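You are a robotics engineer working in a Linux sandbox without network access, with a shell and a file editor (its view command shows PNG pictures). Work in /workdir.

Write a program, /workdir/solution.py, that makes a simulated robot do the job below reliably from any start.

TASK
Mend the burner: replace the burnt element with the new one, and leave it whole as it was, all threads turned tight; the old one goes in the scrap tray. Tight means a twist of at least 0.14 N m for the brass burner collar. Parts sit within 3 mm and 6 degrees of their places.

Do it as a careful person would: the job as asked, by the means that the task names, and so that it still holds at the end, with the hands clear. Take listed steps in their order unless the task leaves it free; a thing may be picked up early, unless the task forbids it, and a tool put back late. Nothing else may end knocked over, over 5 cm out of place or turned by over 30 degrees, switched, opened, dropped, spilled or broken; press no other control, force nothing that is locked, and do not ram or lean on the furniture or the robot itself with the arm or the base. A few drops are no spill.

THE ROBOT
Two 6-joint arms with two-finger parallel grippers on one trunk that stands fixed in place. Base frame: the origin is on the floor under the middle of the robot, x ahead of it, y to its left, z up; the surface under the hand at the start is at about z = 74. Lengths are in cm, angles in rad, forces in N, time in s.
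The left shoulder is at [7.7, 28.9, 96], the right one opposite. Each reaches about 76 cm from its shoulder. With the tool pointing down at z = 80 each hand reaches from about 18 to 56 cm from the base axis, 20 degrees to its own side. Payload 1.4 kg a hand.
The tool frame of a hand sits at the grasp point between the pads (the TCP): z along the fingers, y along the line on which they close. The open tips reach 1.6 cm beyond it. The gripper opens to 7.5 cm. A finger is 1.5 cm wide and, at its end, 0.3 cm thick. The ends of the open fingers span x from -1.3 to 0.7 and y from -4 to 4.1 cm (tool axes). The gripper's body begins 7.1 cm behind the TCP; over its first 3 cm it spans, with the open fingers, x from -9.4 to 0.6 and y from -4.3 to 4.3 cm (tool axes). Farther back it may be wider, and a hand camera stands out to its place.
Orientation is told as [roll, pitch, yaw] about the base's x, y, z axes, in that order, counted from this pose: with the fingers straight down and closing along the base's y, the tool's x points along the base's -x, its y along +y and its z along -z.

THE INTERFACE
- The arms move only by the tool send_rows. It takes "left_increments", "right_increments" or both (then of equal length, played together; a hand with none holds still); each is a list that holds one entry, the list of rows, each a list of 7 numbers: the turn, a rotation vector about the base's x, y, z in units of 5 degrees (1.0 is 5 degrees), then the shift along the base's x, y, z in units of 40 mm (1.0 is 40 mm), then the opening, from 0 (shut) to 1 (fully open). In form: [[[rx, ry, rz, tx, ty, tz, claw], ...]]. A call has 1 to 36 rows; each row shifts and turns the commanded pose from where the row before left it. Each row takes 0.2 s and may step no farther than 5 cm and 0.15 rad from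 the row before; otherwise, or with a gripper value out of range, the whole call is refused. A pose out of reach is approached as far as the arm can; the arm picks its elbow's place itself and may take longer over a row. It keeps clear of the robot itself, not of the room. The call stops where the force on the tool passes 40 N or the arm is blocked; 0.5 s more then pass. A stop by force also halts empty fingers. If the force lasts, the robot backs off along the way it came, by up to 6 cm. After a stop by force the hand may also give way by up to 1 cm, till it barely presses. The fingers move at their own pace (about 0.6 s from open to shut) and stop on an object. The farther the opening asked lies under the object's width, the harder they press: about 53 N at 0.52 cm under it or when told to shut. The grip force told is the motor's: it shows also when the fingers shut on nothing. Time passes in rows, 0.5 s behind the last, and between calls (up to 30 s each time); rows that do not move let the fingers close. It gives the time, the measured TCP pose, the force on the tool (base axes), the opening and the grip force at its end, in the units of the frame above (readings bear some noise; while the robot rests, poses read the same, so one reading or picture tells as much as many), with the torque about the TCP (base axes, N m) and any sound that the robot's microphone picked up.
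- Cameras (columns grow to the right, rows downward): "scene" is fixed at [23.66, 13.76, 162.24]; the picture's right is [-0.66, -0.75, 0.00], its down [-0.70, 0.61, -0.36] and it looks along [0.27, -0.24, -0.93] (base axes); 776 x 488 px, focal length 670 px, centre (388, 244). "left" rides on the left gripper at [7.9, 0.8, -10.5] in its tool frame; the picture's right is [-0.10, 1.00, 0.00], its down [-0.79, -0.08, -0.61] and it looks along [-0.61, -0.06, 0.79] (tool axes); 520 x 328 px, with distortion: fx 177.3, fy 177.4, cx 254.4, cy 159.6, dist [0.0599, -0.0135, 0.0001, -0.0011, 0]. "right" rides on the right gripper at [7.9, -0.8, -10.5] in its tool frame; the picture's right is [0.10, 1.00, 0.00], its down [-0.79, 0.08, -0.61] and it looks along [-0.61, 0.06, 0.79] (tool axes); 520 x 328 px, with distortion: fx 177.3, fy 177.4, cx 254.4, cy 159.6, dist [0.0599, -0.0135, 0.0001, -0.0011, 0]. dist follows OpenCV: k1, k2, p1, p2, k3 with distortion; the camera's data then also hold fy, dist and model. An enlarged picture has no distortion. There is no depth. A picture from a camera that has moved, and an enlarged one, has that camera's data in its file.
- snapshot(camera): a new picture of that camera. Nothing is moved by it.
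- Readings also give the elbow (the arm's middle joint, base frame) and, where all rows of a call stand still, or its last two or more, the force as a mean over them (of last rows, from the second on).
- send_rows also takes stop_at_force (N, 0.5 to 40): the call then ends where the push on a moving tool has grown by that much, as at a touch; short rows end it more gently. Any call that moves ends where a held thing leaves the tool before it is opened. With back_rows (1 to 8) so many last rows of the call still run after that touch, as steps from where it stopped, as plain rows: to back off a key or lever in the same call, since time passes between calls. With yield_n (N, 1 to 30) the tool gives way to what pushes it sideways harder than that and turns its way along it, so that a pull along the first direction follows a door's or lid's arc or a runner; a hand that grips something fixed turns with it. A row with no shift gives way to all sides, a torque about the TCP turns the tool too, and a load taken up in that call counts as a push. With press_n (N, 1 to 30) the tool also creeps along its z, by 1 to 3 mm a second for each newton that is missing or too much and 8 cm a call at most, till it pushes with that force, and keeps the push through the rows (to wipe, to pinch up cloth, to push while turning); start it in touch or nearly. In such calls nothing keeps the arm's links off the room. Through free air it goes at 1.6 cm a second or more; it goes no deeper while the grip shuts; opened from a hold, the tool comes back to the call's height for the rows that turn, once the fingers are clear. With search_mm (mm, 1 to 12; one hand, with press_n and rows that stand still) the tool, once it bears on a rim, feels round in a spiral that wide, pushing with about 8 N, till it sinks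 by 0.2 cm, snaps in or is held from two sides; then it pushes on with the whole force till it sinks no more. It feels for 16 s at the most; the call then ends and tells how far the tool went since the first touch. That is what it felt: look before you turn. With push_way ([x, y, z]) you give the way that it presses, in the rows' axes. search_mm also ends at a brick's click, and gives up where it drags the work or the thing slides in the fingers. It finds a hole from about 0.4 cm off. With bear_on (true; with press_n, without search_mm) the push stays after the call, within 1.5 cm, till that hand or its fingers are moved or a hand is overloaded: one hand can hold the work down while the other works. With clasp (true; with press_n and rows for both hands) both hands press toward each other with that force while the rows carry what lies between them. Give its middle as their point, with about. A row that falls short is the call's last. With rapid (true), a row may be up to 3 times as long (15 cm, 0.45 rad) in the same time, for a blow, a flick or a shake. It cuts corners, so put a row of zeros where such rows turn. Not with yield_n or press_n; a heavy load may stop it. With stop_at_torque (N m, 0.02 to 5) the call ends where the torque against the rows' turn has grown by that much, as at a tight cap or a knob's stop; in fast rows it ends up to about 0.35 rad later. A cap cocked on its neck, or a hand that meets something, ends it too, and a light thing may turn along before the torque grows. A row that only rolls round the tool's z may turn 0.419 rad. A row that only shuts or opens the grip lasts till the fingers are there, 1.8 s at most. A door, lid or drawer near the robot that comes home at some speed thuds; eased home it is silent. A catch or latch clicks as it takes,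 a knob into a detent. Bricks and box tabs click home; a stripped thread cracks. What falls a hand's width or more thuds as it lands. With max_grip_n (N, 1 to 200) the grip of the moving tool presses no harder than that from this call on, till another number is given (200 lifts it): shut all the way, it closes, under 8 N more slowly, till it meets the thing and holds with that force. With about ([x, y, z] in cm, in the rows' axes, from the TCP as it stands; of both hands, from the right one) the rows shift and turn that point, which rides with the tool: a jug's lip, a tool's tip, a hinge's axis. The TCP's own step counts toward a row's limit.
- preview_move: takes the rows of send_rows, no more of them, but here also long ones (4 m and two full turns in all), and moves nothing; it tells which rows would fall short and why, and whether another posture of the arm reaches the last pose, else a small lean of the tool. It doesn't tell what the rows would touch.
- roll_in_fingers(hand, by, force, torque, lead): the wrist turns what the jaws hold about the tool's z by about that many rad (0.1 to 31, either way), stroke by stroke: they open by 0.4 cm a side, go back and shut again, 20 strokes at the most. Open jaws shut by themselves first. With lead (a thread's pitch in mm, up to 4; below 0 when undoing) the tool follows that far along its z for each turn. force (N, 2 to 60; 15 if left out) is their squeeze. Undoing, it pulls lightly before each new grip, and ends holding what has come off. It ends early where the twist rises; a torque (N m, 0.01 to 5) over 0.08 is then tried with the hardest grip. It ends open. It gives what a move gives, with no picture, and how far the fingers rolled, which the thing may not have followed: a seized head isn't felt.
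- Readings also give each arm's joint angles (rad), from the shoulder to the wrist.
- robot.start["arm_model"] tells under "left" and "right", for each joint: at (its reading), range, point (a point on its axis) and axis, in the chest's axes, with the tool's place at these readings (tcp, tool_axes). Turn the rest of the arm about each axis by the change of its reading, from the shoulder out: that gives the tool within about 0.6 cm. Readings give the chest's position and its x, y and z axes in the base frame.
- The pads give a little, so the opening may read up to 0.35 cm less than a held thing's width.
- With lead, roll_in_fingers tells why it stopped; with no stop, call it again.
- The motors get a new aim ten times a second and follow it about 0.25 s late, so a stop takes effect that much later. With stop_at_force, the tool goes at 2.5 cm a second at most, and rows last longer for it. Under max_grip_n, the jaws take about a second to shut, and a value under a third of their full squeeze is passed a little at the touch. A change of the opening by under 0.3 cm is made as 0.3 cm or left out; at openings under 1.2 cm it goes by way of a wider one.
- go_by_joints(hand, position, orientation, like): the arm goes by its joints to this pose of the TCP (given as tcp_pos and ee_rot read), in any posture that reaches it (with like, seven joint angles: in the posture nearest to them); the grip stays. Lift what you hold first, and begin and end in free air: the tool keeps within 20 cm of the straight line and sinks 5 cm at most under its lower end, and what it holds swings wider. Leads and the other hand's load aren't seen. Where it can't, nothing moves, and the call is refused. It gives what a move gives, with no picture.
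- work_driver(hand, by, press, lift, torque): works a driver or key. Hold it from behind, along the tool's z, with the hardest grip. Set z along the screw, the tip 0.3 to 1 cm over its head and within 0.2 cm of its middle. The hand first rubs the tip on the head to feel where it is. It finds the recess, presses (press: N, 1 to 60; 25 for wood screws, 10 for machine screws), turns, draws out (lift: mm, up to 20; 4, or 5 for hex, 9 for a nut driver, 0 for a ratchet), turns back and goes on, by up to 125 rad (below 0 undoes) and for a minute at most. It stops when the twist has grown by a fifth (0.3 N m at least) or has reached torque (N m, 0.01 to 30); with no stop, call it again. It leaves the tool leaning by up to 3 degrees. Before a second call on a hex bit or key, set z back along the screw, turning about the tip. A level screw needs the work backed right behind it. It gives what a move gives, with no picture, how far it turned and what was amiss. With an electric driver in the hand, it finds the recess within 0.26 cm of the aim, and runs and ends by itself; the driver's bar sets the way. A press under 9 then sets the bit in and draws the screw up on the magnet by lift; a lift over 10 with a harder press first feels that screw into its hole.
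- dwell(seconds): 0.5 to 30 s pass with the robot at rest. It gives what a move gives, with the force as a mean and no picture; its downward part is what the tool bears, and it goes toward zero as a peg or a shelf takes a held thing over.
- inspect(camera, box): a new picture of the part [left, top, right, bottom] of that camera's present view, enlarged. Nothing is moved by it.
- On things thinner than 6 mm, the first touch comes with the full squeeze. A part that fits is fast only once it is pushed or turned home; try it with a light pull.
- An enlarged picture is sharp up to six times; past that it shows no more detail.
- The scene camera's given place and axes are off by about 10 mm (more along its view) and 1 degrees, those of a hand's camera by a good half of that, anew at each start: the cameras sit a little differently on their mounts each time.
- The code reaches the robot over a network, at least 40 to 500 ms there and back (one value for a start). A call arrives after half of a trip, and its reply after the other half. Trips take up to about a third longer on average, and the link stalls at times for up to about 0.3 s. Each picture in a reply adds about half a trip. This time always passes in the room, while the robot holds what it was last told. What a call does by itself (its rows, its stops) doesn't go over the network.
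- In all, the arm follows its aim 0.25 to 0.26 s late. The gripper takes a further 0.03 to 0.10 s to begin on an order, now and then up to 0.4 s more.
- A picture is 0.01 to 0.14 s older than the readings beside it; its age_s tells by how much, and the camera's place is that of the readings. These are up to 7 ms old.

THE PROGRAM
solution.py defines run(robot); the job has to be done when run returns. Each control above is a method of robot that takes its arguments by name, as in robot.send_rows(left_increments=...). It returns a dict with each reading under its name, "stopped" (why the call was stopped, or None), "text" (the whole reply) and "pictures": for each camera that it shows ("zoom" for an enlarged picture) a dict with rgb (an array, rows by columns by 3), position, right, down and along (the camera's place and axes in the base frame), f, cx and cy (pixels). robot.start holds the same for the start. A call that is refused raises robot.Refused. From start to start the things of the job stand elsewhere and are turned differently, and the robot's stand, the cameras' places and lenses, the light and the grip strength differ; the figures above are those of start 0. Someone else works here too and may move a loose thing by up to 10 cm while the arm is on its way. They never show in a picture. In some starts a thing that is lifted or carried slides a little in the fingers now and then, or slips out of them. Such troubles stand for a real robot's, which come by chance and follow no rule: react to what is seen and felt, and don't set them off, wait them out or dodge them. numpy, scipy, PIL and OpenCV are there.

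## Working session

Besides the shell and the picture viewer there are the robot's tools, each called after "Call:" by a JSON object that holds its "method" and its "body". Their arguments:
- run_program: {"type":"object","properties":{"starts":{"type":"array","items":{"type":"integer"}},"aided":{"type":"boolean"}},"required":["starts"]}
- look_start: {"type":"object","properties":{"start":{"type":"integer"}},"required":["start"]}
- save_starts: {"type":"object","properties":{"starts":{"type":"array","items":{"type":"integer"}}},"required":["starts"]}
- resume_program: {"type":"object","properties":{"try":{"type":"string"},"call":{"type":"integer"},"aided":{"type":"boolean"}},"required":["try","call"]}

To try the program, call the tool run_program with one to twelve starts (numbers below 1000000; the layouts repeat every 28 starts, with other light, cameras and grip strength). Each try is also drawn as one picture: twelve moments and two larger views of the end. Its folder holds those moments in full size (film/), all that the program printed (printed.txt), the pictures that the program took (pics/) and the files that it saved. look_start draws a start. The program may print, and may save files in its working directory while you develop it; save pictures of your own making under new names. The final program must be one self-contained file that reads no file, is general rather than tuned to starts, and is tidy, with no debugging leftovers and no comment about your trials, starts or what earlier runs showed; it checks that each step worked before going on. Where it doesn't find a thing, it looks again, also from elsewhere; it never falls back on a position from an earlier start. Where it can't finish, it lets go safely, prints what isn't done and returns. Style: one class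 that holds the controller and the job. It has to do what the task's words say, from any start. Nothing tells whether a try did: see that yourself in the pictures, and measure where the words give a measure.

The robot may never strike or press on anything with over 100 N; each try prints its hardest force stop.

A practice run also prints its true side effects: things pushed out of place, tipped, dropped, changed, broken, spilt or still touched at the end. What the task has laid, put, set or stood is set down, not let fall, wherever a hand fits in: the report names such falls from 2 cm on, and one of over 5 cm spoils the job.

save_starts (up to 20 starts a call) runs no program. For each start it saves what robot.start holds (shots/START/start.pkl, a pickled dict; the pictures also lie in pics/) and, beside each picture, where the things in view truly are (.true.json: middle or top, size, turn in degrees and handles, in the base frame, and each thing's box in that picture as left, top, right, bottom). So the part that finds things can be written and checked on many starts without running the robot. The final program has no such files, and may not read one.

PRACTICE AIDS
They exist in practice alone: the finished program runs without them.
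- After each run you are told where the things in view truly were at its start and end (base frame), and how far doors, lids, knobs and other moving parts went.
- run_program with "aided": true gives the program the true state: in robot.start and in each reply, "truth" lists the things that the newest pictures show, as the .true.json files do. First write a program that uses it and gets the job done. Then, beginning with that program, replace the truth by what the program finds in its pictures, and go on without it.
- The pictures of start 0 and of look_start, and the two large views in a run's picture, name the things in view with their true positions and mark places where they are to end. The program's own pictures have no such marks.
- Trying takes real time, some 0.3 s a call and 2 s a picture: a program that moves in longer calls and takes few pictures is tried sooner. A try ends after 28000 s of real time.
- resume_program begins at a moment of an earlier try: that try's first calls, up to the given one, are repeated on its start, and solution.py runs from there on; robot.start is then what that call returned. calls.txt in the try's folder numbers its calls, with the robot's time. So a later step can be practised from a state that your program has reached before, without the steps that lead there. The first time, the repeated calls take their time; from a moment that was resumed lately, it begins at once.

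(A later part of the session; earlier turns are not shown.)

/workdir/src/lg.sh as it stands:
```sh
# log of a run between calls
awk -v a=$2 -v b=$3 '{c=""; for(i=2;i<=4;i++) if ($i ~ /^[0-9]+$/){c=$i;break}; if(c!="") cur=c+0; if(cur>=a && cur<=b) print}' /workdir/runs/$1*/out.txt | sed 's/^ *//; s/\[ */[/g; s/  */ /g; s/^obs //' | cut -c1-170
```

```bash
cd /workdir/src && cat c_ctl.py
```

```text
class Mender:
    """The controller and the job. Its methods act on self.hand, the hand that is at work."""

    def __init__(self, robot):
        self.robot = robot
        self.now = robot.start
        self.arms = robot.start["arm_model"]
        self.lenses = robot.start["pictures"]
        self.chest = pose(square_up(robot.start["chest axes"]), robot.start["chest position"])
        self.hand = "right"
        self.claw = {hand: 1.0 for hand in SIDE}
        self.aim = {hand: self.reading(hand) for hand in SIDE}  # the poses that the motors are told
        self.sag = {hand: np.zeros(6) for hand in SIDE}  # how far these have to lie beyond the poses wanted
        self.errors = np.zeros(2 * len(ARM_SD))
        self.cov = np.diag(np.r_[ARM_SD, ARM_SD, np.ones(6)] ** 2)
        self.calibrated = set()
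        self.place = {}  # poses of the things on the table
        self.stack = {name: up(PARTS[name].seat) for name in ("old", "guard", "collar", "dome")}  # in the burner
        self.whole = True  # no part of the burner has been moved yet
        self.load = None  # the part in the hand
        self.held = None  # its pose in the frame of the hand's camera
        self.lost = ["burner", "tray", "new"]  # what has to be looked for
        self.regrip = set()  # parts that have to be set down and taken anew before they go in
        self.foiled = []  # tool poses at which a grip has failed
        self.pins_seen = False  # whether it is known how the new element's pins lie in the fingers
        self.surveyed = False  # whether the table round the burner is mapped
        self.thread = "on"  # the collar's thread: "on", "off", or "tight" once its twist has been measured
        self.sockets = 0.0  # the direction of the burner's two sockets
        self.room = np.zeros(GRID.shape[:2])  # the radius of bare table round each cell

    # ------------------------------------------------------------------------------------------ the arm

    def call(self, control, **arguments):
        reply = getattr(self.robot, control)(**arguments)
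        if "clock" in reply:
            before = self.reading()
            self.now = reply
            self.forget(difference(self.reading(), before))
        return reply

    def read(self, name, hand=None):
        return np.array(self.now[f"{hand or self.hand}_{name}"], float)

    def reading(self, hand=None):
        """The tool's pose as the motors tell it."""
        turn = Rotation.from_euler("xyz", self.read("ee_rot", hand)).as_matrix()
        return pose(turn @ attitude(0, 0), self.read("tcp_pos", hand))

    def shoulder(self, hand=None):
        return apply(self.chest, self.arms[hand or self.hand]["point"][0])

    def bearing(self, point, hand=None):
        way = point[..., :2] - self.shoulder(hand)[:2]
        return np.arctan2(way[..., 1], way[..., 0])

    def chain(self, hand, joints):
        """The joints' axes and pivots, and the tool's pose, for each row of joint angles."""
        arm, frames, axes, pivots = self.arms[hand], np.tile(self.chest, (len(joints), 1, 1)), [], []
        for axis, pivot, angles in zip(arm["axis"], arm["point"], (joints - arm["at"]).T[..., None, None]):
            axes.append(frames[:, :3, :3] @ axis)
            pivots.append(frames[:, :3] @ (*pivot, 1))
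            x, y, z = axis
            twist = np.array([(0, -z, y, 0), (z, 0, -x, 0), (-y, x, 0, 0), (0, 0, 0, 0)])
            twist[:, 3] = -twist[:, :3] @ pivot
            frames = frames @ (np.eye(4) + np.sin(angles) * twist + (1 - np.cos(angles)) * (twist @ twist))
        return np.stack(axes, 1), np.stack(pivots, 1), frames @ pose(square_up(arm["tool_axes"]), arm["tcp"])

    def limits(self, hand):
        """The least and the greatest angle to use of each joint, as it truly stands."""
        low, high = np.array(self.arms[hand]["range"]).T + self.errors[SLOT[hand]][:7] * (MARGIN > 0)
        return low + MARGIN, high - MARGIN

    def solve(self, hand, targets, cm_per_rad=20):
        """The postures that come nearest to tool poses: their joint angles, tool poses and the slopes between these."""
        weight, (low, high) = np.repeat([cm_per_rad, 1], 3), self.limits(hand)
        joints, step = np.tile([0, 0.5, 0, 1.7, 0.5, 1.57, 0], (len(targets), 1)), 0
        joints[:, 0] = self.bearing(targets[:, :3, 3], hand)
        for _ in range(20):
            joints = np.clip(joints + step, low, high)
            axes, pivots, tools = self.chain(hand, joints)
            slopes = np.dstack([axes, np.cross(axes, tools[:, None, :3, 3] - pivots)]) * (MARGIN > 0)[:, None]
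            miss, slope = difference(targets, tools) * weight, slopes * weight
            if abs(miss).max() < 0.02:
                break
            slope[np.where((slope * miss[:, None]).sum(2) > 0, joints >= high, joints <= low)] = 0  # joints at an end
            damping = (0.5 + 3 * norm(miss, axis=1))[:, None, None] * np.eye(7)
            step = np.linalg.solve(slope @ slope.swapaxes(1, 2) + damping, slope @ miss[..., None])[..., 0]
            step /= np.maximum(1, 2 * abs(step).max(1, keepdims=True))
        return joints, tools, slopes

    def true_tool(self, joints, reading):
        """Where the tool truly is at a reading, and its twist for each of the arm's errors."""
        errors = self.errors[SLOT[self.hand]]
        (axes,), (pivots,), _ = self.chain(self.hand, joints[None])
        links = [((pivots[1] + pivots[3]) / 2, 1.2, 1), ((pivots[3] + pivots[4]) / 2, 1.0, 3),
                 ((pivots[4] + pivots[5]) / 2, 0.45, 4), (pivots[6], 0.4, 5),
                 ((2 * pivots[6] + reading[:3, 3]) / 3, 0.8, 6)]
        load = sum((np.arange(7) <= last) * (np.cross(middle - pivots, [0, 0, -0.098 * mass]) * axes).sum(1)
                   for middle, mass, last in links)
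        factors = np.array([np.ones(7), load, joints - self.arms[self.hand]["at"], np.ones(7)])
        bent = np.eye(4)
        for axis, pivot, angle in zip(axes, pivots, (factors * errors[JOINTS].reshape(4, 7)).sum(0)):
            bent = bent @ about(pivot, axis * angle)
        stand = pose(place=errors[STAND][3:]) @ about(pivots[0], errors[STAND][:3])
        tool = nudged(stand @ bent @ reading, errors[DRIFT])
        return tool, np.c_[np.tile(np.r_[axes.T, np.cross(pivots, axes).T], 4) * factors.ravel(),
                           twists(np.eye(3), pivots[0]), twists(np.eye(3), tool[:3, 3])]

    def tool(self):
        return self.true_tool(self.read("joint angles"), self.reading())[0]

    def mount(self):
        """The camera's pose in the tool's frame."""
        s = SIDE[self.hand]
        axes = square_up([(-0.1 * s, 1, 0), (-0.79, -0.08 * s, -0.61), (-0.61, -0.06 * s, 0.79)])
        return nudged(pose(axes, (7.9, 0.8 * s, -10.5)), self.errors[SLOT[self.hand]][MOUNT])

    def camera(self):
        return self.tool() @ self.mount()

    def as_read(self, targets):
        """The readings at which the tool truly is at these poses."""
        goals = np.array(targets)
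        for _ in range(2):
            true = [self.true_tool(joints, goal)[0] for joints, goal in zip(self.solve(self.hand, goals)[0], goals)]
            goals = goals @ inv(true) @ targets
        return goals

    def slack(self):
        """How far the aim has to lie beyond the pose wanted: by the sag learnt, and by that under the heavy collar."""
        loaded = COLLAR_SAG @ rot([0, 0, -self.bearing(self.read("tcp_pos"))])
        return self.sag[self.hand] + loaded.ravel() * (self.load == "collar")

    def send(self, aims=(), **options):
        """Lead the motors through aims, and come to rest. False if a stop at a torque was asked for and came."""
        hand, steps = self.hand, []
        for last, aim in zip([self.aim[hand], *aims], aims):
            way = difference(aim, last)
            count = int(max(norm(way[3:]) / 4.9, norm(way[:3]) / 0.149)) + 1
            steps += [way / count] * count
        steps.append(np.zeros(6))
        for batch in np.array_split(steps, (len(steps) + 35) // 36):
            rows = np.c_[np.degrees(batch[:, :3]) / 5, batch[:, 3:] / 4, [self.claw[hand]] * len(batch)]
            before = self.reading()
            reply = self.call("send_rows", **{f"{hand}_increments": [rows.tolist()]}, **options)
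            hitch = reply["stopped"] or "out of reach" * ("out of reach" in reply["text"])
            if reply["stopped"]:
                self.aim[hand] = nudged(self.reading(), self.slack())
            else:
                gone = [difference(self.reading(), before)] if hitch else batch
                self.aim[hand] = reduce(nudged, gone, self.aim[hand])
            self.check_hold(slipped="left the tool" in hitch)
            if reply["stopped"] and "stop_at_torque" in options:
                return False
            if hitch:
                raise Mishap(f"the hand was stopped ({hitch})")
        return True

    def push(self, *targets, pace=0.6, shake=0.0, **options):
        """Lead the tool through true poses, whatever it meets, by pace cm a row.

        The aim runs ahead by as much as friction holds each joint back. A shake that dies away
        at the end leaves the joints in the middle of the range in which friction holds them.
        """
        goals, last, aims = self.as_read(targets), self.reading(), []
        for goal, slope in zip(goals, self.solve(self.hand, goals)[2]):
            way = difference(goal, last)
            lead = FRICTION * np.clip(way @ np.linalg.pinv(slope) / 0.003, -1, 1) @ slope
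            count = int(max(norm(way[3:]) / pace, norm(way[:3]) / 0.135)) + 1
            aims += [nudged(nudged(last, way * (row + 1) / count), lead) for row in range(count)]
            last = goal
        if shake:
            aims += [nudged(last, shake * (1 - row / 7) * np.r_[0, 0, 0, np.cos(2.2 * row + np.r_[2.2, 2.2, 0.6])])
                     for row in range(8)]
        return self.send([nudged(aim, self.slack()) for aim in aims], **options)

    def move(self, *targets, pace=2.5, exact=False):
        """Take the tool through true poses in free air, and learn from where it ends how far the arm sags."""
        way = norm(difference(targets[-1], self.tool())[3:])
        self.push(*targets, pace=pace, shake=0.7 * exact)
        miss = difference(targets[-1], self.tool())
        if norm(miss[3:]) > 3 or exact and miss[5] < -0.7:
            self.sag[self.hand] *= 0.5
            raise Mishap("the hand is held back")
        gain = 0.9 if exact else min(0.2 + way / 50, 0.5)
        self.sag[self.hand] = np.clip(self.sag[self.hand] + gain * miss, -1.3, 1.5)

    def rise(self, height):
        self.move(*self.within_reach(up(height) @ self.tool()[None]), pace=0.8)

    def within_reach(self, tools):
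        """The tool poses themselves or, where the arm cannot take them, leaning as much as it needs."""
        return self.solve(self.hand, tools, cm_per_rad=4)[1]

    def fingers(self, width, force=200):
        self.claw[self.hand] = float(np.clip(width / 7.5, 0, 1))
        self.send([self.aim[self.hand]], max_grip_n=force)

    def travel(self, target, exact=False):
        """Go up, across over what stands in the way and past the trunk, and down to a pose."""
        start = self.tool()
        near, far = (pose(rot([0, 0, -self.bearing(end[:3, 3])]) @ end[:3, :3], end[:3, 3]) for end in (start, target))
        path = [nudged(near, s * difference(far, near)) for s in np.linspace(0, 1, 3 + int(apart(start, target) / 4))]
        path = np.array([nudged(frame, (0, 0, self.bearing(frame[:3, 3]), 0, 0, 0)) for frame in path])
        path[1:-1, 0, 3] += np.maximum(1.5 - off_trunk(path[1:-1]), 0)
        obstacles, spare = self.obstacles(), min(1.5 + apart(start, target) / 5, 3.5)
        hang = 2
        if self.load:
            on_tool = inv(start) @ self.where(self.load)
            hang = max(frame[2, 3] - extent(self.load, frame @ on_tool)[0] for frame in path)
        below = (norm(obstacles[:, :2] - path[:, None, :2, 3], axis=2) < obstacles[:, 2] + 4 + spare).any(0)
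        path[:, 2, 3] = np.maximum(path[:, 2, 3], max([TABLE_Z + 2.3, *obstacles[below, 3]]) + hang + spare)
        while clearance(path, obstacles).min() < spare - 0.5:
            path[:, 2, 3] = np.maximum(path[:, 2, 3], path[:, 2, 3].min() + 1)
        path = self.within_reach(path)
        self.move(path[0], *path, pace=2 if self.load else 3)
        if exact or not alike(path[-1], target, 0.03, 1):
            self.move(*self.within_reach(target[None]), pace=1.5, exact=exact)

    def view(self, point, heading=0.0, lean=0.2, back=8, height=26):
        """Go where the hand's camera looks down on a point. False if the arm has no such pose."""
        frame = pose(rot([0, 0, self.bearing(point)]), (*point[:2], TABLE_Z))
        options = np.array([frame @ pose(attitude(heading * share, lean), (shift - back, 0, height))
                            for share in (1, 0.5) for shift in (0, 4, -4, 8, -8, -14, -20)])
        options = options[self.strain(self.hand, options) < 1]
        if len(options):
            self.travel(options[0])
        return len(options) > 0

    def withdraw(self):
        rest = pose(attitude(0, 0.3), (32, 34 * SIDE[self.hand], TABLE_Z + 30))
        if not alike(rest, self.tool(), 0.3, 5):
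            self.travel(rest)

    def use(self, hand):
        """Put a hand to work, with the other one out of its way."""
        if not self.load:
            self.hand, = set(SIDE) - {hand}
            self.withdraw()
            self.hand = hand
        if hand not in self.calibrated and "burner" not in self.lost:
            self.calibrate()

    # ------------------------------------------------------------------------------------------ calibration

    def forget(self, step):
        """What was learnt of play and drift holds only near the pose where it was seen."""
        way = norm(step[3:]) + 15 * norm(step[:3])
        keep, slot = np.ones(len(self.cov)), SLOT[self.hand]
        keep[slot][PLAY], keep[slot][DRIFT] = np.exp(-way / 0.3), np.exp(-way / 12)
        self.errors[slot] *= keep[slot]
        self.cov *= np.outer(keep, keep)
        self.cov[slot, slot] += np.diag((1 - keep[slot] ** 2) * ARM_SD ** 2)

    def expected(self, what):
        """The pose of the burner or the fingers in the camera's frame, and its slope to the filter's state."""
        tool, arm = self.true_tool(self.read("joint angles"), self.reading())
        camera = tool @ self.mount()
        thing = self.place[what] if what == "burner" else tool
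        slope = np.zeros((6, len(self.cov)))
        slope[:, SLOT[self.hand]] = -np.c_[arm * (what == "burner"), twists(tool[:3, :3], camera[:3, 3])]
        slope[3:] += np.cross(slope[:3].T, thing[:3, 3]).T
        slope[:, SLOT["burner"]] = np.eye(6) * (what == "burner")
        return inv(camera) @ thing, np.kron(np.eye(2), camera[:3, :3].T) @ slope

    def sight(self, pic, what, model):
        """Correct the filter by a picture of the burner or of the fingers. False if they are not seen."""
< truncated lines 268-308 >
... else self.place[name]

    def things(self):
        return [*self.place, *(self.stack if "burner" in self.place else []), *([self.load] if self.load else [])]

    def solids(self, viewpoint, without):
        """The solids of the things whose places are known, in the frame of a viewpoint."""
        return [body for name in self.things() if name not in without + self.lost
                for body in placed(BODIES[name], inv(viewpoint) @ self.where(name))]

    def surface(self, eye, points, without):
        """The z at which the lines from an eye through points meet the table or a known thing."""
        viewpoint = pose(attitude(0, 0), eye)
        rays = apply(inv(viewpoint), points)
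        return np.maximum(eye[2] - cast(self.solids(viewpoint, list(without)), rays / rays[:, 2:])[0], TABLE_Z)

    def model(self, pic, name):
        """The edges of a thing that the others leave in sight. The burner's include those of parts sure to be in it."""
        sure = [part for part in self.stack if self.whole or part == "collar" and self.thread == "tight"]
        group = [name] + sure * (name == "burner")
        bodies = BODIES[name] + [body for part in group[1:] for body in placed(BODIES[part], self.stack[part])]
        return solid_edges(pic, bodies, self.solids(pic["pose"], group), 0.2 if name in PARTS else 0.25)

    def shoot(self, point, half):
        """An enlarged picture from the hand of what lies within half cm of a point."""
        lens = self.lenses[self.hand]
        size = np.array(lens["rgb"].shape[1::-1])
        local = apply(inv(self.camera()), point)
        flat = np.clip(local[:2] / max(local[2], 3), -1.4, 1.4)
        bulge = np.polyval([lens["dist"][1], lens["dist"][0], 1], flat @ flat)
        span = size * np.clip(half / max(local[2], 3) * lens["f"] / size[1], 1 / 12, 0.498)
        middle = np.clip(flat * bulge * lens["f"] + (lens["cx"], lens["cy"]), span, size - span)
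        return self.picture([int(value) for value in (*(middle - span), *(middle + span))])

    def picture(self, box=None):
        """The hand camera's view or a part of it, with the camera's true pose and a mask of the hand."""
        box = box or [0, 0, *self.lenses[self.hand]["rgb"].shape[1::-1]]
        pic = dict(self.call("inspect", camera=self.hand, box=box)["pictures"]["zoom"], pose=self.camera(), maps={})
        pic["soft"] = cv2.GaussianBlur(pic["rgb"].astype(np.float32), (0, 0), 0.7)
        finger = np.array([(0.7, 0, 1.6), (0.7, 0.3, 1.6), (-0.8, 0, 1.6), (0.7, 2.7, -6), (0.7, 0, -6),
                           (-5, 0, -2.4), (-8, 0, -6)]) + (0, self.read("opening") / 2, 0)
        hidden = np.zeros(pic["rgb"].shape[:2], np.uint8)
        for corners in (finger, finger * (1, -1, 1), list(product((0.7, -9), (5, -5), (-5.8, -13)))):
            pixels = to_pixels(pic, apply(inv(self.mount()), corners))
            cv2.fillConvexPoly(hidden, cv2.convexHull(pixels.astype(np.int32)), 1)
        pic["hidden"] = cv2.dilate(hidden, None, iterations=int(pic["f"] * 0.012) + 1) > 0
        return pic

    def measure(self, pic, name, guesses, doubt, axes=np.eye(3)):
        """The best fit of a thing to a picture. The guesses may be off by doubt, in turn and shift."""
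        axes = np.kron(np.eye(2), pic["pose"][:3, :3].T @ axes)
        seen = fit(pic, inv(pic["pose"]) @ guesses, self.model(pic, name), axes * np.square(doubt) @ axes.T)
        return seen._replace(frame=pic["pose"] @ seen.frame)

    def record(self, name, frame):
        if name == self.load:
            self.held = inv(self.camera()) @ frame
        elif name in self.stack:
            self.stack[name] = inv(self.place["burner"]) @ frame
        else:
            self.place[name] = frame if name in PARTS else pose(rot([0, 0, yaw(frame)]), (*frame[:2, 3], TABLE_Z))

    def observe(self, name, least=0.5):
        """Measure anew where a thing is, from where the hand stands. False if too few of its edges show there."""
        if name == "burner":
            return self.observe_burner()
        frame = self.where(name)
        pic = self.shoot(middle_of(name, frame), LOOKS[name].radius + (1.5 if name == self.load else 2))
        if name == self.load:
            seen = self.measure_load(pic)
        elif name in self.stack:
            seen = self.measure(pic, name, [frame], (0.03, 0.03, 0.001, 0.08, 0.08, 0.4))
        elif tilt(frame) < 0.1:
            seen = self.measure(pic, name, [frame], (0.02, 0.02, 0.1, 1, 1, 0.3))
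        else:
            seen = self.measure(pic, name, [frame], (0.08, 0.08, 0.1, 1, 1, 0.7))
        if seen.share > least:
            self.record(name, seen.frame)
        if name == "guard" and name not in self.lost and (seen.share > least or name not in self.place):
            self.check_guard(pic)
        return seen.share > least

    def measure_load(self, pic):
        """Fit the load where it was in the fingers or, if that explains the picture better, swung between them."""
        frame, tool = self.where(self.load), self.tool()
        near = self.measure(pic, self.load, [frame], (0.04, 0.05, 0.04, 0.15, 0.15, 0.15), tool[:3, :3])
        if near.share > 0.72:
            return near
        guesses = [about(apply(tool, (0, 0, 1)), tool[:3, 1] * angle) @ frame for angle in np.arange(-0.9, 1, 0.15)]
        swung = self.measure(pic, self.load, guesses, (0.1, 0.1, 0.1, 0.6, 0.3, 0.6), tool[:3, :3])
        return swung if swung.share > max(near.share, 0.5) + 0.05 and swung.count > near.count else near

    def clay_seen(self, pic, frame):
        """Whether clay shows on the wall, and on the top, of a guard ring with this pose."""
        frame = inv(pic["pose"]) @ frame
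        front = np.arctan2(*inv(frame)[1::-1, 3])
        arcs = [(front + np.linspace(-1, 1, 15), 2.34, 0.9), (front + np.linspace(-2, 2, 15), 1.9, 1.7)]
        points = apply(frame, [np.c_[r * np.cos(arc), r * np.sin(arc), 0 * arc + z] for arc, r, z in arcs])
        wall, top = (tone(sample(pic["soft"], to_pixels(pic, points)))[..., 1] > 0.45).mean(1)
        return wall > 0.25, top > 0.6

    def check_guard(self, pic):
        """Notice that the guard ring and the dish have come apart."""
        wall, top = self.clay_seen(pic, self.where("guard"))
        if top or not wall:
            self.split_guard("ring" if wall else "dish")

    def split_guard(self, kept=None):
        """Go on with the guard ring and the dish singly. The kept one has stayed where both were."""
        frame, held = self.where("guard"), self.load == "guard"
        if "guard" in self.stack and kept == "ring":
            self.stack["ring"] = self.stack["guard"]
        self.stack.pop("guard", None)
        self.place.pop("guard", None)
        self.lost = [name for name in self.lost if name != "guard"]
        for name, at in BODIES["guard"][::-1]:
            if held and name == kept:
                self.load = name
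            elif not name == kept == "ring":
                self.lost.append(name)
            self.record(name, frame @ at)
        raise Mishap("the guard ring and the dish have come apart")

    def observe_burner(self):
        top, slope = self.stack_top(), self.expected("burner")[1][3:5]
        unsure = np.sqrt(np.trace(slope @ self.cov @ slope.T))
        pic = self.shoot(apply(self.place["burner"], (0, 0, top / 2)), 3 + top / 2 + unsure)
        for doubt in (0.03, 1.5):
            self.cov[SLOT["burner"], SLOT["burner"]] += np.diag([0, 0, doubt / 10, doubt, doubt, 0]) ** 2
            if self.sight(pic, "burner", self.model(pic, "burner")):
                if not self.stack:
                    self.find_sockets(pic)
                return True
        return False

    def find_sockets(self, pic):
        """Tell by their darkness along which side of the bare burner its two sockets lie."""
        frame = inv(self.camera()) @ self.place["burner"]
        points = [apply(frame @ spin(quarter * np.pi / 2), (PIN_OFFSET, 0, 6.15)) for quarter in range(4)]
        pixels = to_pixels(pic, np.reshape(points, (2, 2, 3)))
        light = tone(sample(cv2.erode(pic["soft"], None), pixels))[..., 0].max(0)
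        if in_view(pic, pixels).all() and np.ptp(light) > 0.3:
            self.sockets = light.argmin() * np.pi / 2

    def find_pins(self):
        """Turn the new element's pose about its axis till its pins lie where brass shows, if it does so clearly."""
        pic = self.shoot(self.where("new")[:3, 3], 2.5)
        frame = inv(pic["pose"]) @ self.where("new")
        pixels = to_pixels(pic, apply(frame, (0, 0, 0.5)) + np.mgrid[-1.5:1.5:60j, -1.5:1.5:60j, 0:1].T[0])
        warmth = tone(sample(pic["soft"], pixels))[..., 1:].sum(2).ravel()
        brass = np.clip((warmth - np.median(warmth)) / 0.6, 0, 1) - 0.5
        rays = to_rays(pic, pixels.reshape(-1, 2))
        body, angles = cast([("new", frame)], rays)[0], np.radians(np.arange(-90, 90, 1.5))
        pins = [("pin", pose(place=(side * PIN_OFFSET, 0, 0))) for side in (1, -1)]
        shown = np.array([cast(placed(pins, frame @ spin(angle)), rays)[0] < body for angle in angles])
        scores = shown @ brass
        best = scores.argmax()
        rival = scores[abs(np.sin(angles - angles[best])) > 0.6].max()
        if min(scores[best] / 0.3, (scores[best] - rival) / 0.12) > max(shown[best].sum(), 25):
            self.record("new", self.where("new") @ spin(angles[best]))
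            self.pins_seen = True

    def lose(self, name):
        self.place[name] = self.where(name)
        self.stack.pop(name, None)
        self.lost.append(name)
        raise Mishap(f"the {title(name)} is not where it was")

    def confirm(self, name):
        """Measure anew where a thing is that has to be there."""
        if not self.observe(name):
            self.lose(name)

    def spot(self, name, wide, keen=False):
        """Take a close look at whatever resembles a thing in a wide picture. True if the thing is among it."""
        look, last = LOOKS[name], self.place.get(name)
        score = likeness(wide, name, self.room)
        score[np.min([norm(GRID - self.shoulder(hand), axis=2) for hand in SIDE], axis=0) > 73] = 0
        for near, span in ((last, 12), (self.place.get("burner"), 35)):
            if near is not None:
                score /= 1 + np.minimum(norm(GRID[..., :2] - near[:2, 3], axis=2) / span, 2) ** 2
        cells = list(islice(peaks_of(score, 2 * look.radius, 0.001), 12 if keen else 5))
        closeups, best, most = {}, None, 0.5
        for (poses, doubt, askew), cell in product(resting_poses(name), cells):
            eye, point = wide["pose"][:3, 3], GRID[cell] + (0, 0, look.height)
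            if askew and not keen and (last is None or norm(point[:2] - last[:2, 3]) > 14):
                continue
            if name in PARTS:
                point += (self.surface(eye, [point], PARTS) - TABLE_Z) * (eye - point) / (eye - point)[2]
            if cell not in closeups:
                closeups[cell] = self.shoot(point, 2 * look.radius + 2)
            guesses = pose(place=point - (0, 0, look.height)) @ poses
            frame, share, *_ = self.measure(closeups[cell], name, guesses, doubt)
            share -= 0.05 * askew
            if share > most and self.may_be(name, frame, closeups[cell], 2.5 if keen else 1.1):
                best, most = frame, share
            if most > 0.72:
                break
        return best is not None and self.accept(name, best, sure=most > 0.72 and tilt(best) < 0.2)

    def spot_on_burner(self, name):
        """Look whether a part lies on or near its place in the burner."""
        if not self.observe("burner"):
            return False
        seats = [self.place["burner"] @ up(PARTS[name].seat + lift) for lift in (0, 0.9)]
        pic = self.shoot(middle_of(name, seats[0]), LOOKS[name].radius + 2.5)
        for doubt in ((0.04, 0.04, 0.001, 0.15, 0.15, 0.3), (0.15, 0.15, 0.001, 0.9, 0.9, 0.4)):
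            seen = self.measure(pic, name, seats, doubt)
            if seen.share > 0.68 and self.may_be(name, seen.frame, pic, np.inf):
                del self.place[name]
                self.stack[name] = inv(self.place["burner"]) @ seen.frame
                return True
        return False

    def may_be(self, name, frame, pic, slack):
        """Whether a thing can be where it seems to be: within slack cm of a support, and not where another part is."""
        if name not in PARTS:
            return True
        if name == "guard" and self.clay_seen(pic, frame) != (True, False):
            return False
        middle = middle_of(name, frame)
        support = self.surface(ZENITH, middle + list(product((0, 1.5, -1.5), (0, 1.5, -1.5), [0])), PARTS).max()
        others = [other for other in self.place if other in PARTS and other not in self.lost]
        return TABLE_Z - 1.2 < extent(name, frame)[0] < support + slack and all(
            norm((middle - middle_of(other, self.place[other]))[:2]) > 2.5
            for other in others if {name, other} != {"ring", "dish"})

    def accept(self, name, frame, sure):
        """Note a thing as found. Unless that is sure, it also has to show from another side."""
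        if name == "burner":
            self.assume_burner(frame)
            return self.observe(name)
        before = self.place.pop(name, None)
        self.record(name, frame)
        if sure or self.view(frame[:3, 3], -0.5, 0.4, 3, 16) and self.observe(name, least=0.58):
            return True
        del self.place[name]
        if before is not None:
            self.place[name] = before
        return False

    def find(self, name):
        """Look for a lost thing: round its last place, then from elsewhere, with either hand, and more keenly."""
        hands = [self.hand] if self.load else sorted(SIDE, key=lambda hand: hand != self.hand)
        last = [self.place[name][:2, 3]] if name in self.place else []
        rounds = {False: [(39, 16), (37, 38), (52, 30), (39, -4)], True: [(50, 10), (32, 26), (46, 46), (32, 0)]}
        if name in PARTS and last and apart(self.place[name], self.place["burner"]) < 8:
            if self.view(self.place["burner"][:3, 3], 0, 0.3, 1, 19) and self.spot_on_burner(name):
                return self.lost.remove(name)
        for (keen, points), hand in product(rounds.items(), hands):
            self.use(hand)
            for point in [*last, *np.multiply(points, (1, SIDE[hand]))]:
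                if self.view(point, height=16 if self.load else 26) and self.spot(name, self.map_table(), keen):
                    return self.lost.remove(name)
            if name == "guard":
                self.split_guard()
        raise Stuck(f"the {title(name)} is nowhere to be seen")

    def map_table(self):
        """Take a wide picture, and note the bare table that it shows."""
        wide = self.picture()
        if "burner" not in self.lost:
            self.room = np.maximum(self.room, bare_table(wide, self.place["burner"]))
        return wide
```

```bash
cd /workdir/src && cat a_data.py; cat h1.py; sh lg.sh 042_start86 185 260 | head -150
```

```text
"""Mend the incense burner: take it apart, change the element and put it together again.

Every thing is a solid of known profile, and its pose is measured by fitting that solid's edges
to enlarged pictures of the hand cameras. Sightings of the burner and of the hand's own fingers
also feed a Kalman filter that learns how the arm and its camera differ from their readings.
Lengths are in cm, angles in rad, and poses are 4x4 matrices.
"""
from collections import Counter, namedtuple
from contextlib import suppress
from functools import reduce
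from itertools import dropwhile, islice, product

import cv2
import numpy as np
from numpy.linalg import inv, norm
from scipy.spatial.transform import Rotation

TABLE_Z = 74.0
ZENITH = np.array([40.0, 0, 5000])
SIDE = {"left": 1, "right": -1}

TABLE, WOOD, GOLD, BRASS, RIM = (170, 165, 140), (58, 28, 22), (110, 70, 22), (140, 92, 20), (105, 70, 15)
COPPER, CLAY, STEEL, SHADE, RED = (135, 55, 18), (160, 70, 38), (140, 130, 105), (84, 73, 61), (140, 30, 22)
BRICK, DIM = (120, 55, 32), (73, 62, 50)
WHITE, GREY, COIL, SOOT, EMBER = (200, 195, 175), (145, 135, 105), (140, 70, 30), (62, 50, 40), (85, 42, 28)


def element(top, side, coil):
    rings = [(r, 2.4, colour) for r, colour in zip((1.27, 1.13, 0.87, 0.72, 0.46, 0.32), (top, coil) * 3)]
    return [(0, 1, side), (1.67, 1.03, side), (1.8, 1.13, side), (1.8, 2.3, side), (1.71, 2.38, top), *rings,
            (0, 2.4, top)]


# Profiles: radius, height, and the colour of the face that ends there.
SHAPES = {
    "base": [(0, 0.2, WOOD), (5.5, 0.23, WOOD), (5.52, 0.44, WOOD), (5.54, 1.31, GOLD), (5.52, 1.59, WOOD),
             (3.04, 3.02, WOOD), (3.05, 3.52, GOLD), (3.67, 4.5, WOOD), (3.64, 5, GOLD), (0, 5, WOOD)],
    "neck": [(0, 5, BRASS), (2.5, 5, BRASS), (2.5, 6, BRASS), (2.33, 6.22, BRASS), (0, 6.2, BRASS)],
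    "collar": [(2.55, 0, BRASS), (2.96, 0.02, BRASS), (2.99, 1.7, BRASS), (2.85, 2.1, BRASS), (2.83, 3.8, BRASS),
               (2.89, 4.1, BRASS), (2.95, 5.1, BRASS), (2.61, 5.1, RIM), (2.4, 4.3, BRASS), (2, 4.28, BRASS),
               (2.06, 3.94, RIM), (2.45, 3.9, RIM), (2.55, 0, RIM)],
    "dome": [(0, 0, COPPER), (2.3, 0, COPPER), (2.4, 0.7, COPPER), (2.91, 0.68, COPPER), (2.81, 1.53, COPPER),
             (2.52, 2.18, COPPER), (1.89, 2.98, COPPER), (1.05, 3.5, COPPER), (0.39, 3.76, COPPER),
             (0.68, 4.18, COPPER), (0.68, 5.28, COPPER), (0.2, 5.8, COPPER), (0, 5.8, COPPER)],
    "ring": [(1.92, 0, CLAY), (2.34, 0, CLAY), (2.34, 1.7, CLAY), (1.49, 1.7, CLAY), (1.49, 1.45, BRICK),
             (1.92, 1.45, BRICK), (1.92, 0, BRICK)],
    "dish": [(0, 0, STEEL), (1.35, 0, SHADE), (1.35, 0.3, STEEL), (2.34, 0.3, SHADE), (2.34, 1.5, STEEL),
             (2.1, 1.5, SHADE), (2.1, 0.5, SOOT), (0, 0.5, DIM)],
    "old": element(SOOT, SOOT, EMBER),
    "new": element(WHITE, GREY, COIL),
    "pin": [(0, 0, BRASS), (0.07, 0, BRASS), (0.17, 0.2, BRASS), (0.17, 1, BRASS)],
    "tray": [(0, 0, RED), (5, 0, RED), (5, 2.2, RED), (4.6, 2.2, RED), (4.6, 0.4, RED), (0, 0.4, RED)],
}
SQUARE = {"base", "tray"}


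def up(z):
    """The pose, or the shift, z above the origin."""
    out = np.eye(4)
    out[2, 3] = z
    return out


# The solids of each thing. The guard ring and the dish that sits in it are moved as one, unless they come apart.
BODIES = {
    "burner": [("base", up(0)), ("neck", up(0))],
    "tray": [("tray", np.diag([1.2, 1, 1, 1]))],
    "guard": [("ring", up(0)), ("dish", up(1.4))],
    **{name: [(name, up(0))] for name in ("dome", "collar", "dish", "ring", "old", "new")},
}

# seat: height of the part's foot in the whole burner; entry: how far it slides on to get there;
# width, band: its width at the grip, and the heights between which the finger tips may end;
# lean, force: the best lean of the hand, and its grip; rights: the tilt from which it stands up by itself;
# rests: the tilts at which it can lie.
Part = namedtuple("Part", "title seat entry width band lean force rights rests")
ELEMENT_RESTS, TUBE_RESTS = (0.52, np.pi / 2, np.pi), (np.pi / 2, np.pi)
PARTS = {
    "old": Part("burnt element", 5.2, 1.0, 3.6, (1.25, 2.1), 0.45, 50, 0.4, ELEMENT_RESTS),
    "new": Part("new element", 5.2, 1.0, 3.6, (1.2, 2.1), 0.7, 200, 0.4, ELEMENT_RESTS),
    "guard": Part("guard ring with the dish", 6.2, 1.4, 4.68, (0.6, 2.6), 0.4, 25, 0.6, ()),
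    "ring": Part("guard ring", 6.2, 1.4, 4.68, (0.4, 1.3), 0.4, 25, 0.8, TUBE_RESTS),
    "dish": Part("dish", 7.6, 0.3, 4.68, (0.45, 1.2), 0.4, 25, 0.9, TUBE_RESTS),
    "collar": Part("collar", 5.2, 3.2, 5.9, (1.2, 4.5), 0.25, 35, 0.6, TUBE_RESTS),
    "dome": Part("dome", 9.6, 0.7, 1.36, (4.05, 5.4), 0.35, 30, 0.8, (2.15,)),
}
PITCH, THREAD, PIN_OFFSET = 0.25, 0.76, 0.9
TIGHT = 0.3  # N m as the motors reckon it: the twist asked for, with a margin for their friction

# How a thing shows from above: its radius and height, and the bounds of its tone.
Look = namedtuple("Look", "radius height low high")
LOOKS = {
    "burner": Look(6, 3, (-9, 0.27, 0), (-0.8, 0.7, 0.55)),
    "tray": Look(5.5, 1, (-9, 0.8, -1), (0, 9, 0.45)),
    "new": Look(2, 2, (-0.7, -1, -1), (9, 0.35, 0.35)),
    "old": Look(1.8, 2, (-9, 0, -1), (-0.6, 0.7, 0.4)),
    "guard": Look(2.3, 2, (-9, -1, -1), (-0.3, 0.9, 0.65)),
    "ring": Look(2.3, 1.5, (-9, 0.5, 0.2), (9, 1, 0.8)),
    "dish": Look(2.3, 1, (-9, -1, -1), (-0.25, 0.35, 0.45)),
    "collar": Look(3, 3, (-9, 0.15, 0.55), (9, 0.7, 9)),
    "dome": Look(2.7, 2.5, (-9, 0.45, 0.45), (9, 0.95, 1.1)),
}

# The table's surface in front of the robot, cell by cell.
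CELL = 0.5
GRID = np.dstack(np.broadcast_arrays(*np.ogrid[15:80:CELL, -70:70:CELL], TABLE_Z))

# The outline of a finger as its camera sees it, from the middle of its pad.
FINGER = np.array([(0.7, 1.92, -4.5), (0.7, 1.3, -3), (0.7, 0.62, -1.3), (0.7, 0.2, 1.55), (0.55, 0, 1.6),
                   (-0.8, 0, 1.6), (-2.09, 0, 0), (-4.62, 0.23, -2.4)])

# Points on the hand behind its finger tips (tool frame), each with the room that it needs.
HULL = np.array([(7.9, 0, -10.5, 3.5)] + [(x, y * s, z, 1) for s in (1, 0, -1) for x, y, z in (
    (0.7, 4.5, -4), (-5, 4.5, -3), (0.6, 5, -7.1), (-4.4, 5, -7.1), (-9.4, 5, -7.1), (0.6, 5, -14),
    (-9.4, 5, -14), (-12, 4, -18), (-12, 4, -26), (-4, 4, -26))])
SIGHT_LINE = np.outer((0.35, 0.5, 0.7), (*HULL[0, :3], 0))

# For each joint: how far it trails its aim by friction, how near its ends it may come, and where strain sets in.
FRICTION = np.array([3, 5, 0, 5, 4, 5, 3]) / 1000
MARGIN, COMFORT = np.array([0.05, 0.05, 0, 0.25, 0.03, 0.2, 0.08]), np.array([0.15, 0.15, 0, 0.4, 0.15, 0.3, 0.25])

# What makes up for the collar's weight on an arm that reaches along x: a turn and a shift.
COLLAR_SAG = np.array([(0, -0.012, 0), (0.23, 0, 0.42)])

# How far an arm may differ from its readings: for each joint its zero, its sag under load, its scale
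# and its play; then turn and shift of the arm's stand, of the tool from place to place, and of the camera.
ARM_SD = np.r_[[0.035] * 7, 0.001, 0.002, 0.001, 0.003, 0.006, 0.01, 0.005, [0.008] * 5, 0.003, 0.003, [0.0008] * 7,
               [0.004] * 3, [0.1] * 3, [0.003] * 3, [0.05] * 3, [0.01] * 3, [0.45] * 3]
JOINTS, PLAY, STAND, DRIFT, MOUNT = slice(0, 28), slice(21, 28), slice(28, 34), slice(34, 40), slice(40, 46)
SLOT = {"left": slice(0, 46), "right": slice(46, 92), "burner": slice(92, 98)}
EDGE_NOISE = 2.0

# A fitted pose, with the share and the number of its edge points that were met, and their information matrix.
Fit = namedtuple("Fit", "frame share count info", defaults=(0.0, 0.0, None))

# A way to move a part: the tool's pose on the part, and the part's pose on the burner, the tray or the table.
Plan = namedtuple("Plan", "cost hand grip support goal")


class Mishap(Exception):
    """A step went wrong, and may be tried again."""


class Stuck(Exception):
    """The job cannot go on."""


from off import *
import zlib
def state(run,call):
    D=load(run); b=Mender.__new__(Mender); b.__dict__.update(pickle.loads(zlib.decompress(D['states'][call]))); b.lenses=D['lenses']; b.arms=D['arms']; b.now=b.lastnow; return b
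if __name__=='__main__':
  for call in (224,310,330):
    b=state('038_start67',call)
    print(call,{n:(f[:3,3].round(1).tolist(),round(tilt(f),2)) for n,f in b.place.items()},len(b.foiled))
    F=b.where('ring')
    for hand in SIDE:
        g,c=b.grips(hand,'ring'); T=F@g
        hd=np.degrees(np.arctan2(-T[:,0,1],T[:,1,1])).round()
        print(hand,{int(h):round(c[hd==h].min(),1) for h in sorted(set(hd))})
mv 185 ~ [52.8 -19.8 81.3] miss [0.03 -0.05 -0.16] 0.001 sag [-0.07 -0.18 -0.2 ] [-0.7, -1.0, 0.4]
186 new 0.80 [53.46 -19.77 74.05] t0.3 y0 true [54.0, -21.4, 75.2] t0 y-139 err [-0.54 1.64 0.05]
mv 187 ~ [52.7 -19.9 76.8] miss [0.1 0.04 0.16] 0.005 sag [-0.05 -0.23 -0.35] [0.2, 0.3, -0.5]
188 new 0.72 [53.59 -19.72 74.1 ] t0.3 y0 true [54.0, -21.4, 75.2] t0 y-139 err [-0.41 1.69 0.1 ]
mv 189 ~ [53. -19.8 77.1] miss [-0.11 -0.02 -0.1 ] 0.006 sag [0.04 -0.19 -0.2 ] [-0.6, -0.2, -1.2]
190 new 0.76 [53.59 -19.69 74.11] t0.3 y0 true [54.0, -21.4, 75.2] t0 y-139 err [-0.41 1.71 0.11]
pins 191 True y42 true [54.0, -21.4, 75.2] t0 y-139 err [-0.41 1.71 0.11]
mv 193 [52.9 -19.9 78.9] miss [0.13 0.05 0.19] 0.009 sag [-0.06 -0.21 -0.29] [0.2, -0.1, -1.0]
194 new H 0.87 [53.4 -19.78 75.92] t0.7 y42 true [53.9, -21.4, 77.0] t1 y-139 err [-0.49 1.63 0.12]
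>put burner 194 345.5 r [52.86 -19.88 78.89] F [0.2, -0.1, -1.0] M [-0.02, -0.03, -0.03] op 3.42 56.9
!! 195 stopped in row 6 (right hand): the held thing left the tool; the commanded pose is now the measured one ['stopped in row 6 (right hand): the held thing left the to
Trying again: the new element slipped out of the fingers.
>back_off 195 348.0 r [51.97 -19.09 85.64] F [1.1, 0.1, 1.0] M [-0.01, -0.02, 0.0] op 0.0 41.9
mv 196 [52. -19.1 85.7] miss [-0. 0. -0.01] 0.000 sag [-0.06 -0.21 -0.29] [1.0, 0.6, 0.6]
mv 198 [51.9 -19.1 91.7] miss [0.01 0.03 -0.01] 0.003 sag [-0.06 -0.21 -0.29] [-0.4, 0.3, -1.2]
>find new 198 353.1 r [51.92 -19.13 91.66] F [-0.4, 0.3, -1.2] M [0.0, -0.06, 0.01] op 1.7 0.0
mv 199 [44.7 -20.8 100.1] miss [0.06 -0.1 -0.13] 0.005 sag [-0.05 -0.2 -0.3 ] [6.1, 0.7, 3.6]
mv 206 [58.8 -16.5 89.9] miss [-0.13 0.08 0.08] 0.003 sag [-0.03 -0.24 -0.35] [9.7, 3.0, 2.0]
207 new 0.64 [61.79 -15.73 76.07] t89.9 y-28 true [61.6, -18.6, 75.8] t90 y-30 err [-0.38 1.81 0.27]
>take new burner 207 361.6 r [58.83 -16.54 89.92] F [9.7, 3.0, 2.0] M [-0.07, 0.02, -0.02] op 1.7 0.1
mv 208 [60.5 -18.3 82. ] miss [-0.03 0.02 -0.16] 0.005 sag [-0.09 -0.2 -0.31] [-2.6, -0.1, -0.3]
mv 209 ~ [60.3 -18.3 81.2] miss [0.13 -0.02 0.03] 0.004 sag [-0.1 -0.2 -0.37] [-2.0, 0.4, 0.4]
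210 new 0.86 [61.58 -15.56 75.84] t89.7 y-28 true [61.6, -18.6, 75.8] t90 y-30 err [-0.58 1.99 0.05]
mv 211 ~ [60.3 -18. 76.5] miss [-0.05 -0.07 -0.02] 0.007 sag [0.02 -0.22 -0.35] [-0.2, 0.1, -0.3]
212 new 0.84 [61.58 -15.42 75.9 ] t89.6 y-28 true [61.6, -18.6, 75.8] t90 y-30 err [-0.58 2.12 0.1 ]
mv 214 [60.2 -18.1 78.3] miss [0.11 0.07 0.24] 0.002 sag [-0.03 -0.28 -0.37] [0.2, 0.5, -1.3]
215 new H 0.91 [61.5 -15.5 77.67] t88.5 y-27 true [61.5, -18.6, 77.6] t90 y-30 err [-0.55 2.04 0.11]
pins 216 False y-27 true [61.5, -18.6, 77.6] t90 y-30 err [-0.55 2.04 0.11]
>put burner 216 376.2 r [60.16 -18.1 78.29] F [0.2, 0.5, -1.3] M [-0.02, 0.0, 0.02] op 3.46 56.5
mv 217 [31.3 -16.9 86.5] miss [-0.04 -0.02 0.06] 0.008 sag [-0.03 -0.28 -0.37] [2.2, -0.1, -0.8]
mv 218 [31.5 -17. 79.4] miss [-0.21 0.04 0.06] 0.018 sag [-0.05 -0.29 -0.34] [-0.2, -0.5, -0.3]
219 new H 0.92 [31.26 -16.58 76.47] t1.2 y-150 true [32.0, -17.5, 77.7] t2 y138 err [-0.76 0.94 -0.03]
pins 220 False y-150 true [32.0, -17.5, 77.7] t2 y138 err [-0.76 0.94 -0.03]
>set_down 220 385.8 r [31.48 -17.01 79.39] F [-0.2, -0.5, -0.3] M [-0.01, 0.02, 0.01] op 3.46 57.3
mv 221 [31.5 -17. 78.8] miss [-0.27 0.02 -0.73] 0.014 sag [-0.12 -0.28 -0.32] [-2.4, 0.0, 5.8]
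mv 222 ~ [31.6 -16.9 78.9] miss [-0.3 -0.09 -1.29] 0.020 sag [-0.18 -0.27 -0.48] [-0.1, -0.7, 8.3]
Trying again: something lies where the new element was to go.
>back_off 222 391.2 r [31.57 -16.88 78.91] F [-0.1, -0.7, 8.3] M [-0.78, -0.57, -0.12] op 3.46 56.9
mv 223 [31.6 -16.9 82.3] miss [-0.05 -0.01 0.12] 0.004 sag [-0.18 -0.27 -0.48] [0.8, 0.5, -0.6]
>put burner 223 393.1 r [31.62 -16.87 82.29] F [0.8, 0.5, -0.6] M [0.0, -0.05, -0.04] op 3.46 56.7
mv 224 [33.5 -24.1 83.9] miss [0.13 0.12 0.23] 0.008 sag [-0.19 -0.27 -0.45] [0.1, 0.7, 0.1]
mv 225 [33.6 -24. 79.3] miss [0.02 0. 0.1 ] 0.006 sag [-0.15 -0.23 -0.37] [-0.9, -0.2, 0.5]
226 new H 0.97 [33.47 -23.49 76.37] t0.4 y-165 true [34.1, -24.5, 77.7] t1 y123 err [-0.63 1.01 -0.13]
pins 227 False y-165 true [34.1, -24.5, 77.7] t1 y123 err [-0.63 1.01 -0.13]
>set_down 227 397.2 r [33.62 -24.02 79.3 ] F [-0.9, -0.2, 0.5] M [-0.04, 0.02, 0.03] op 3.46 56.7
mv 228 [33.6 -24. 78.8] miss [0.02 -0.03 -0.69] 0.009 sag [-0.14 -0.23 -0.34] [-0.1, -2.0, 5.3]
mv 229 ~ [33.6 -24. 78.9] miss [0. -0.01 -1.26] 0.020 sag [-0.13 -0.24 -0.49] [-1.7, -0.6, 7.8]
Trying again: something lies where the new element was to go.
>back_off 229 402.7 r [33.63 -24.01 78.89] F [-1.7, -0.6, 7.8] M [-0.81, -0.35, -0.13] op 3.46 57.0
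mv 230 [33.7 -24.1 82.2] miss [-0.06 0.05 0.21] 0.004 sag [-0.13 -0.24 -0.49] [0.8, 0.5, -1.0]
>put burner 230 404.6 r [33.69 -24.06 82.18] F [0.8, 0.5, -1.0] M [0.05, -0.04, -0.01] op 3.46 57.1
mv 231 [52.5 -3.2 86.4] miss [-0.02 -0.08 0.09] 0.002 sag [-0.15 -0.22 -0.43] [-4.5, -1.9, 0.0]
mv 232 [52.3 -3.3 78.6] miss [0.16 0.11 0.23] 0.005 sag [-0.16 -0.27 -0.39] [-0.8, 0.3, 0.3]
233 new H 0.91 [52.34 -0.41 78.08] t90.2 y0 true [53.4, -3.6, 77.9] t91 y1 err [-1.06 1.99 0.18]
pins 234 False y0 true [53.4, -3.6, 77.9] t91 y1 err [-1.06 1.99 0.18]
>set_down 234 414.0 r [52.34 -3.35 78.61] F [-0.8, 0.3, 0.3] M [-0.01, 0.0, 0.0] op 3.46 57.1
mv 235 [52.4 -3.3 77.4] miss [0.09 0.06 0.11] 0.007 sag [-0.1 -0.23 -0.31] [-2.4, -1.2, -1.0]
mv 236 ~ [52.8 -3. 76.5] miss [-0.27 -0.24 -0.65] 0.018 sag [-0.08 -0.21 -0.28] [0.7, -0.8, 0.8]
>release table 236 420.0 r [52.78 -3. 76.49] F [0.7, -0.8, 0.8] M [-0.08, 0.04, -0.01] op 3.46 57.0
mv 237 [52.8 -2.9 76.5] miss [-0.06 -0.05 -0.12] 0.002 sag [-0.08 -0.21 -0.28] [-1.9, -0.6, 0.2]
mv 239 [52.9 -3. 80.2] miss [-0.04 0.02 0.04] 0.004 sag [-0.08 -0.21 -0.28] [-6.5, -1.4, 0.3]
>find new 239 424.1 r [52.86 -2.97 80.16] F [-6.5, -1.4, 0.3] M [-0.03, -0.05, -0.02] op 5.63 0.0
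mv 240 [39.1 -8.7 100.1] miss [0.2 -0.03 -0.09] 0.002 sag [-0.09 -0.21 -0.27] [-2.9, -2.0, -2.4]
mv 247 [51.2 -1.6 90.1] miss [-0. -0.06 -0.13] 0.002 sag [0.01 -0.22 -0.31] [-2.7, -2.7, -0.1]
248 new 0.56 FAIL [53.7 -0.08 75.74] t89.8 y-0 true [54.7, -3.2, 75.8] t90 y178 err [-1. 1.92 -0.05]
mv 249 [31.6 -19.1 99.9] miss [0.06 -0.02 0.05] 0.008 sag [0.01 -0.25 -0.38] [3.0, 0.8, 2.4]
mv 256 [51.1 -1.9 90. ] miss [-0.08 -0. 0.01] 0.005 sag [0.04 -0.26 -0.35] [-2.3, -2.2, -0.1]
257 new 0.52 FAIL [53.53 -0.29 75.72] t90.0 y0 true [54.7, -3.2, 75.8] t90 y178 err [-1.16 1.71 -0.08]
mv 258 [33.1 -37. 100. ] miss [-0.02 0.01 -0.05] 0.006 sag [-0. -0.27 -0.35] [-0.1, 0.2, -0.1]
```

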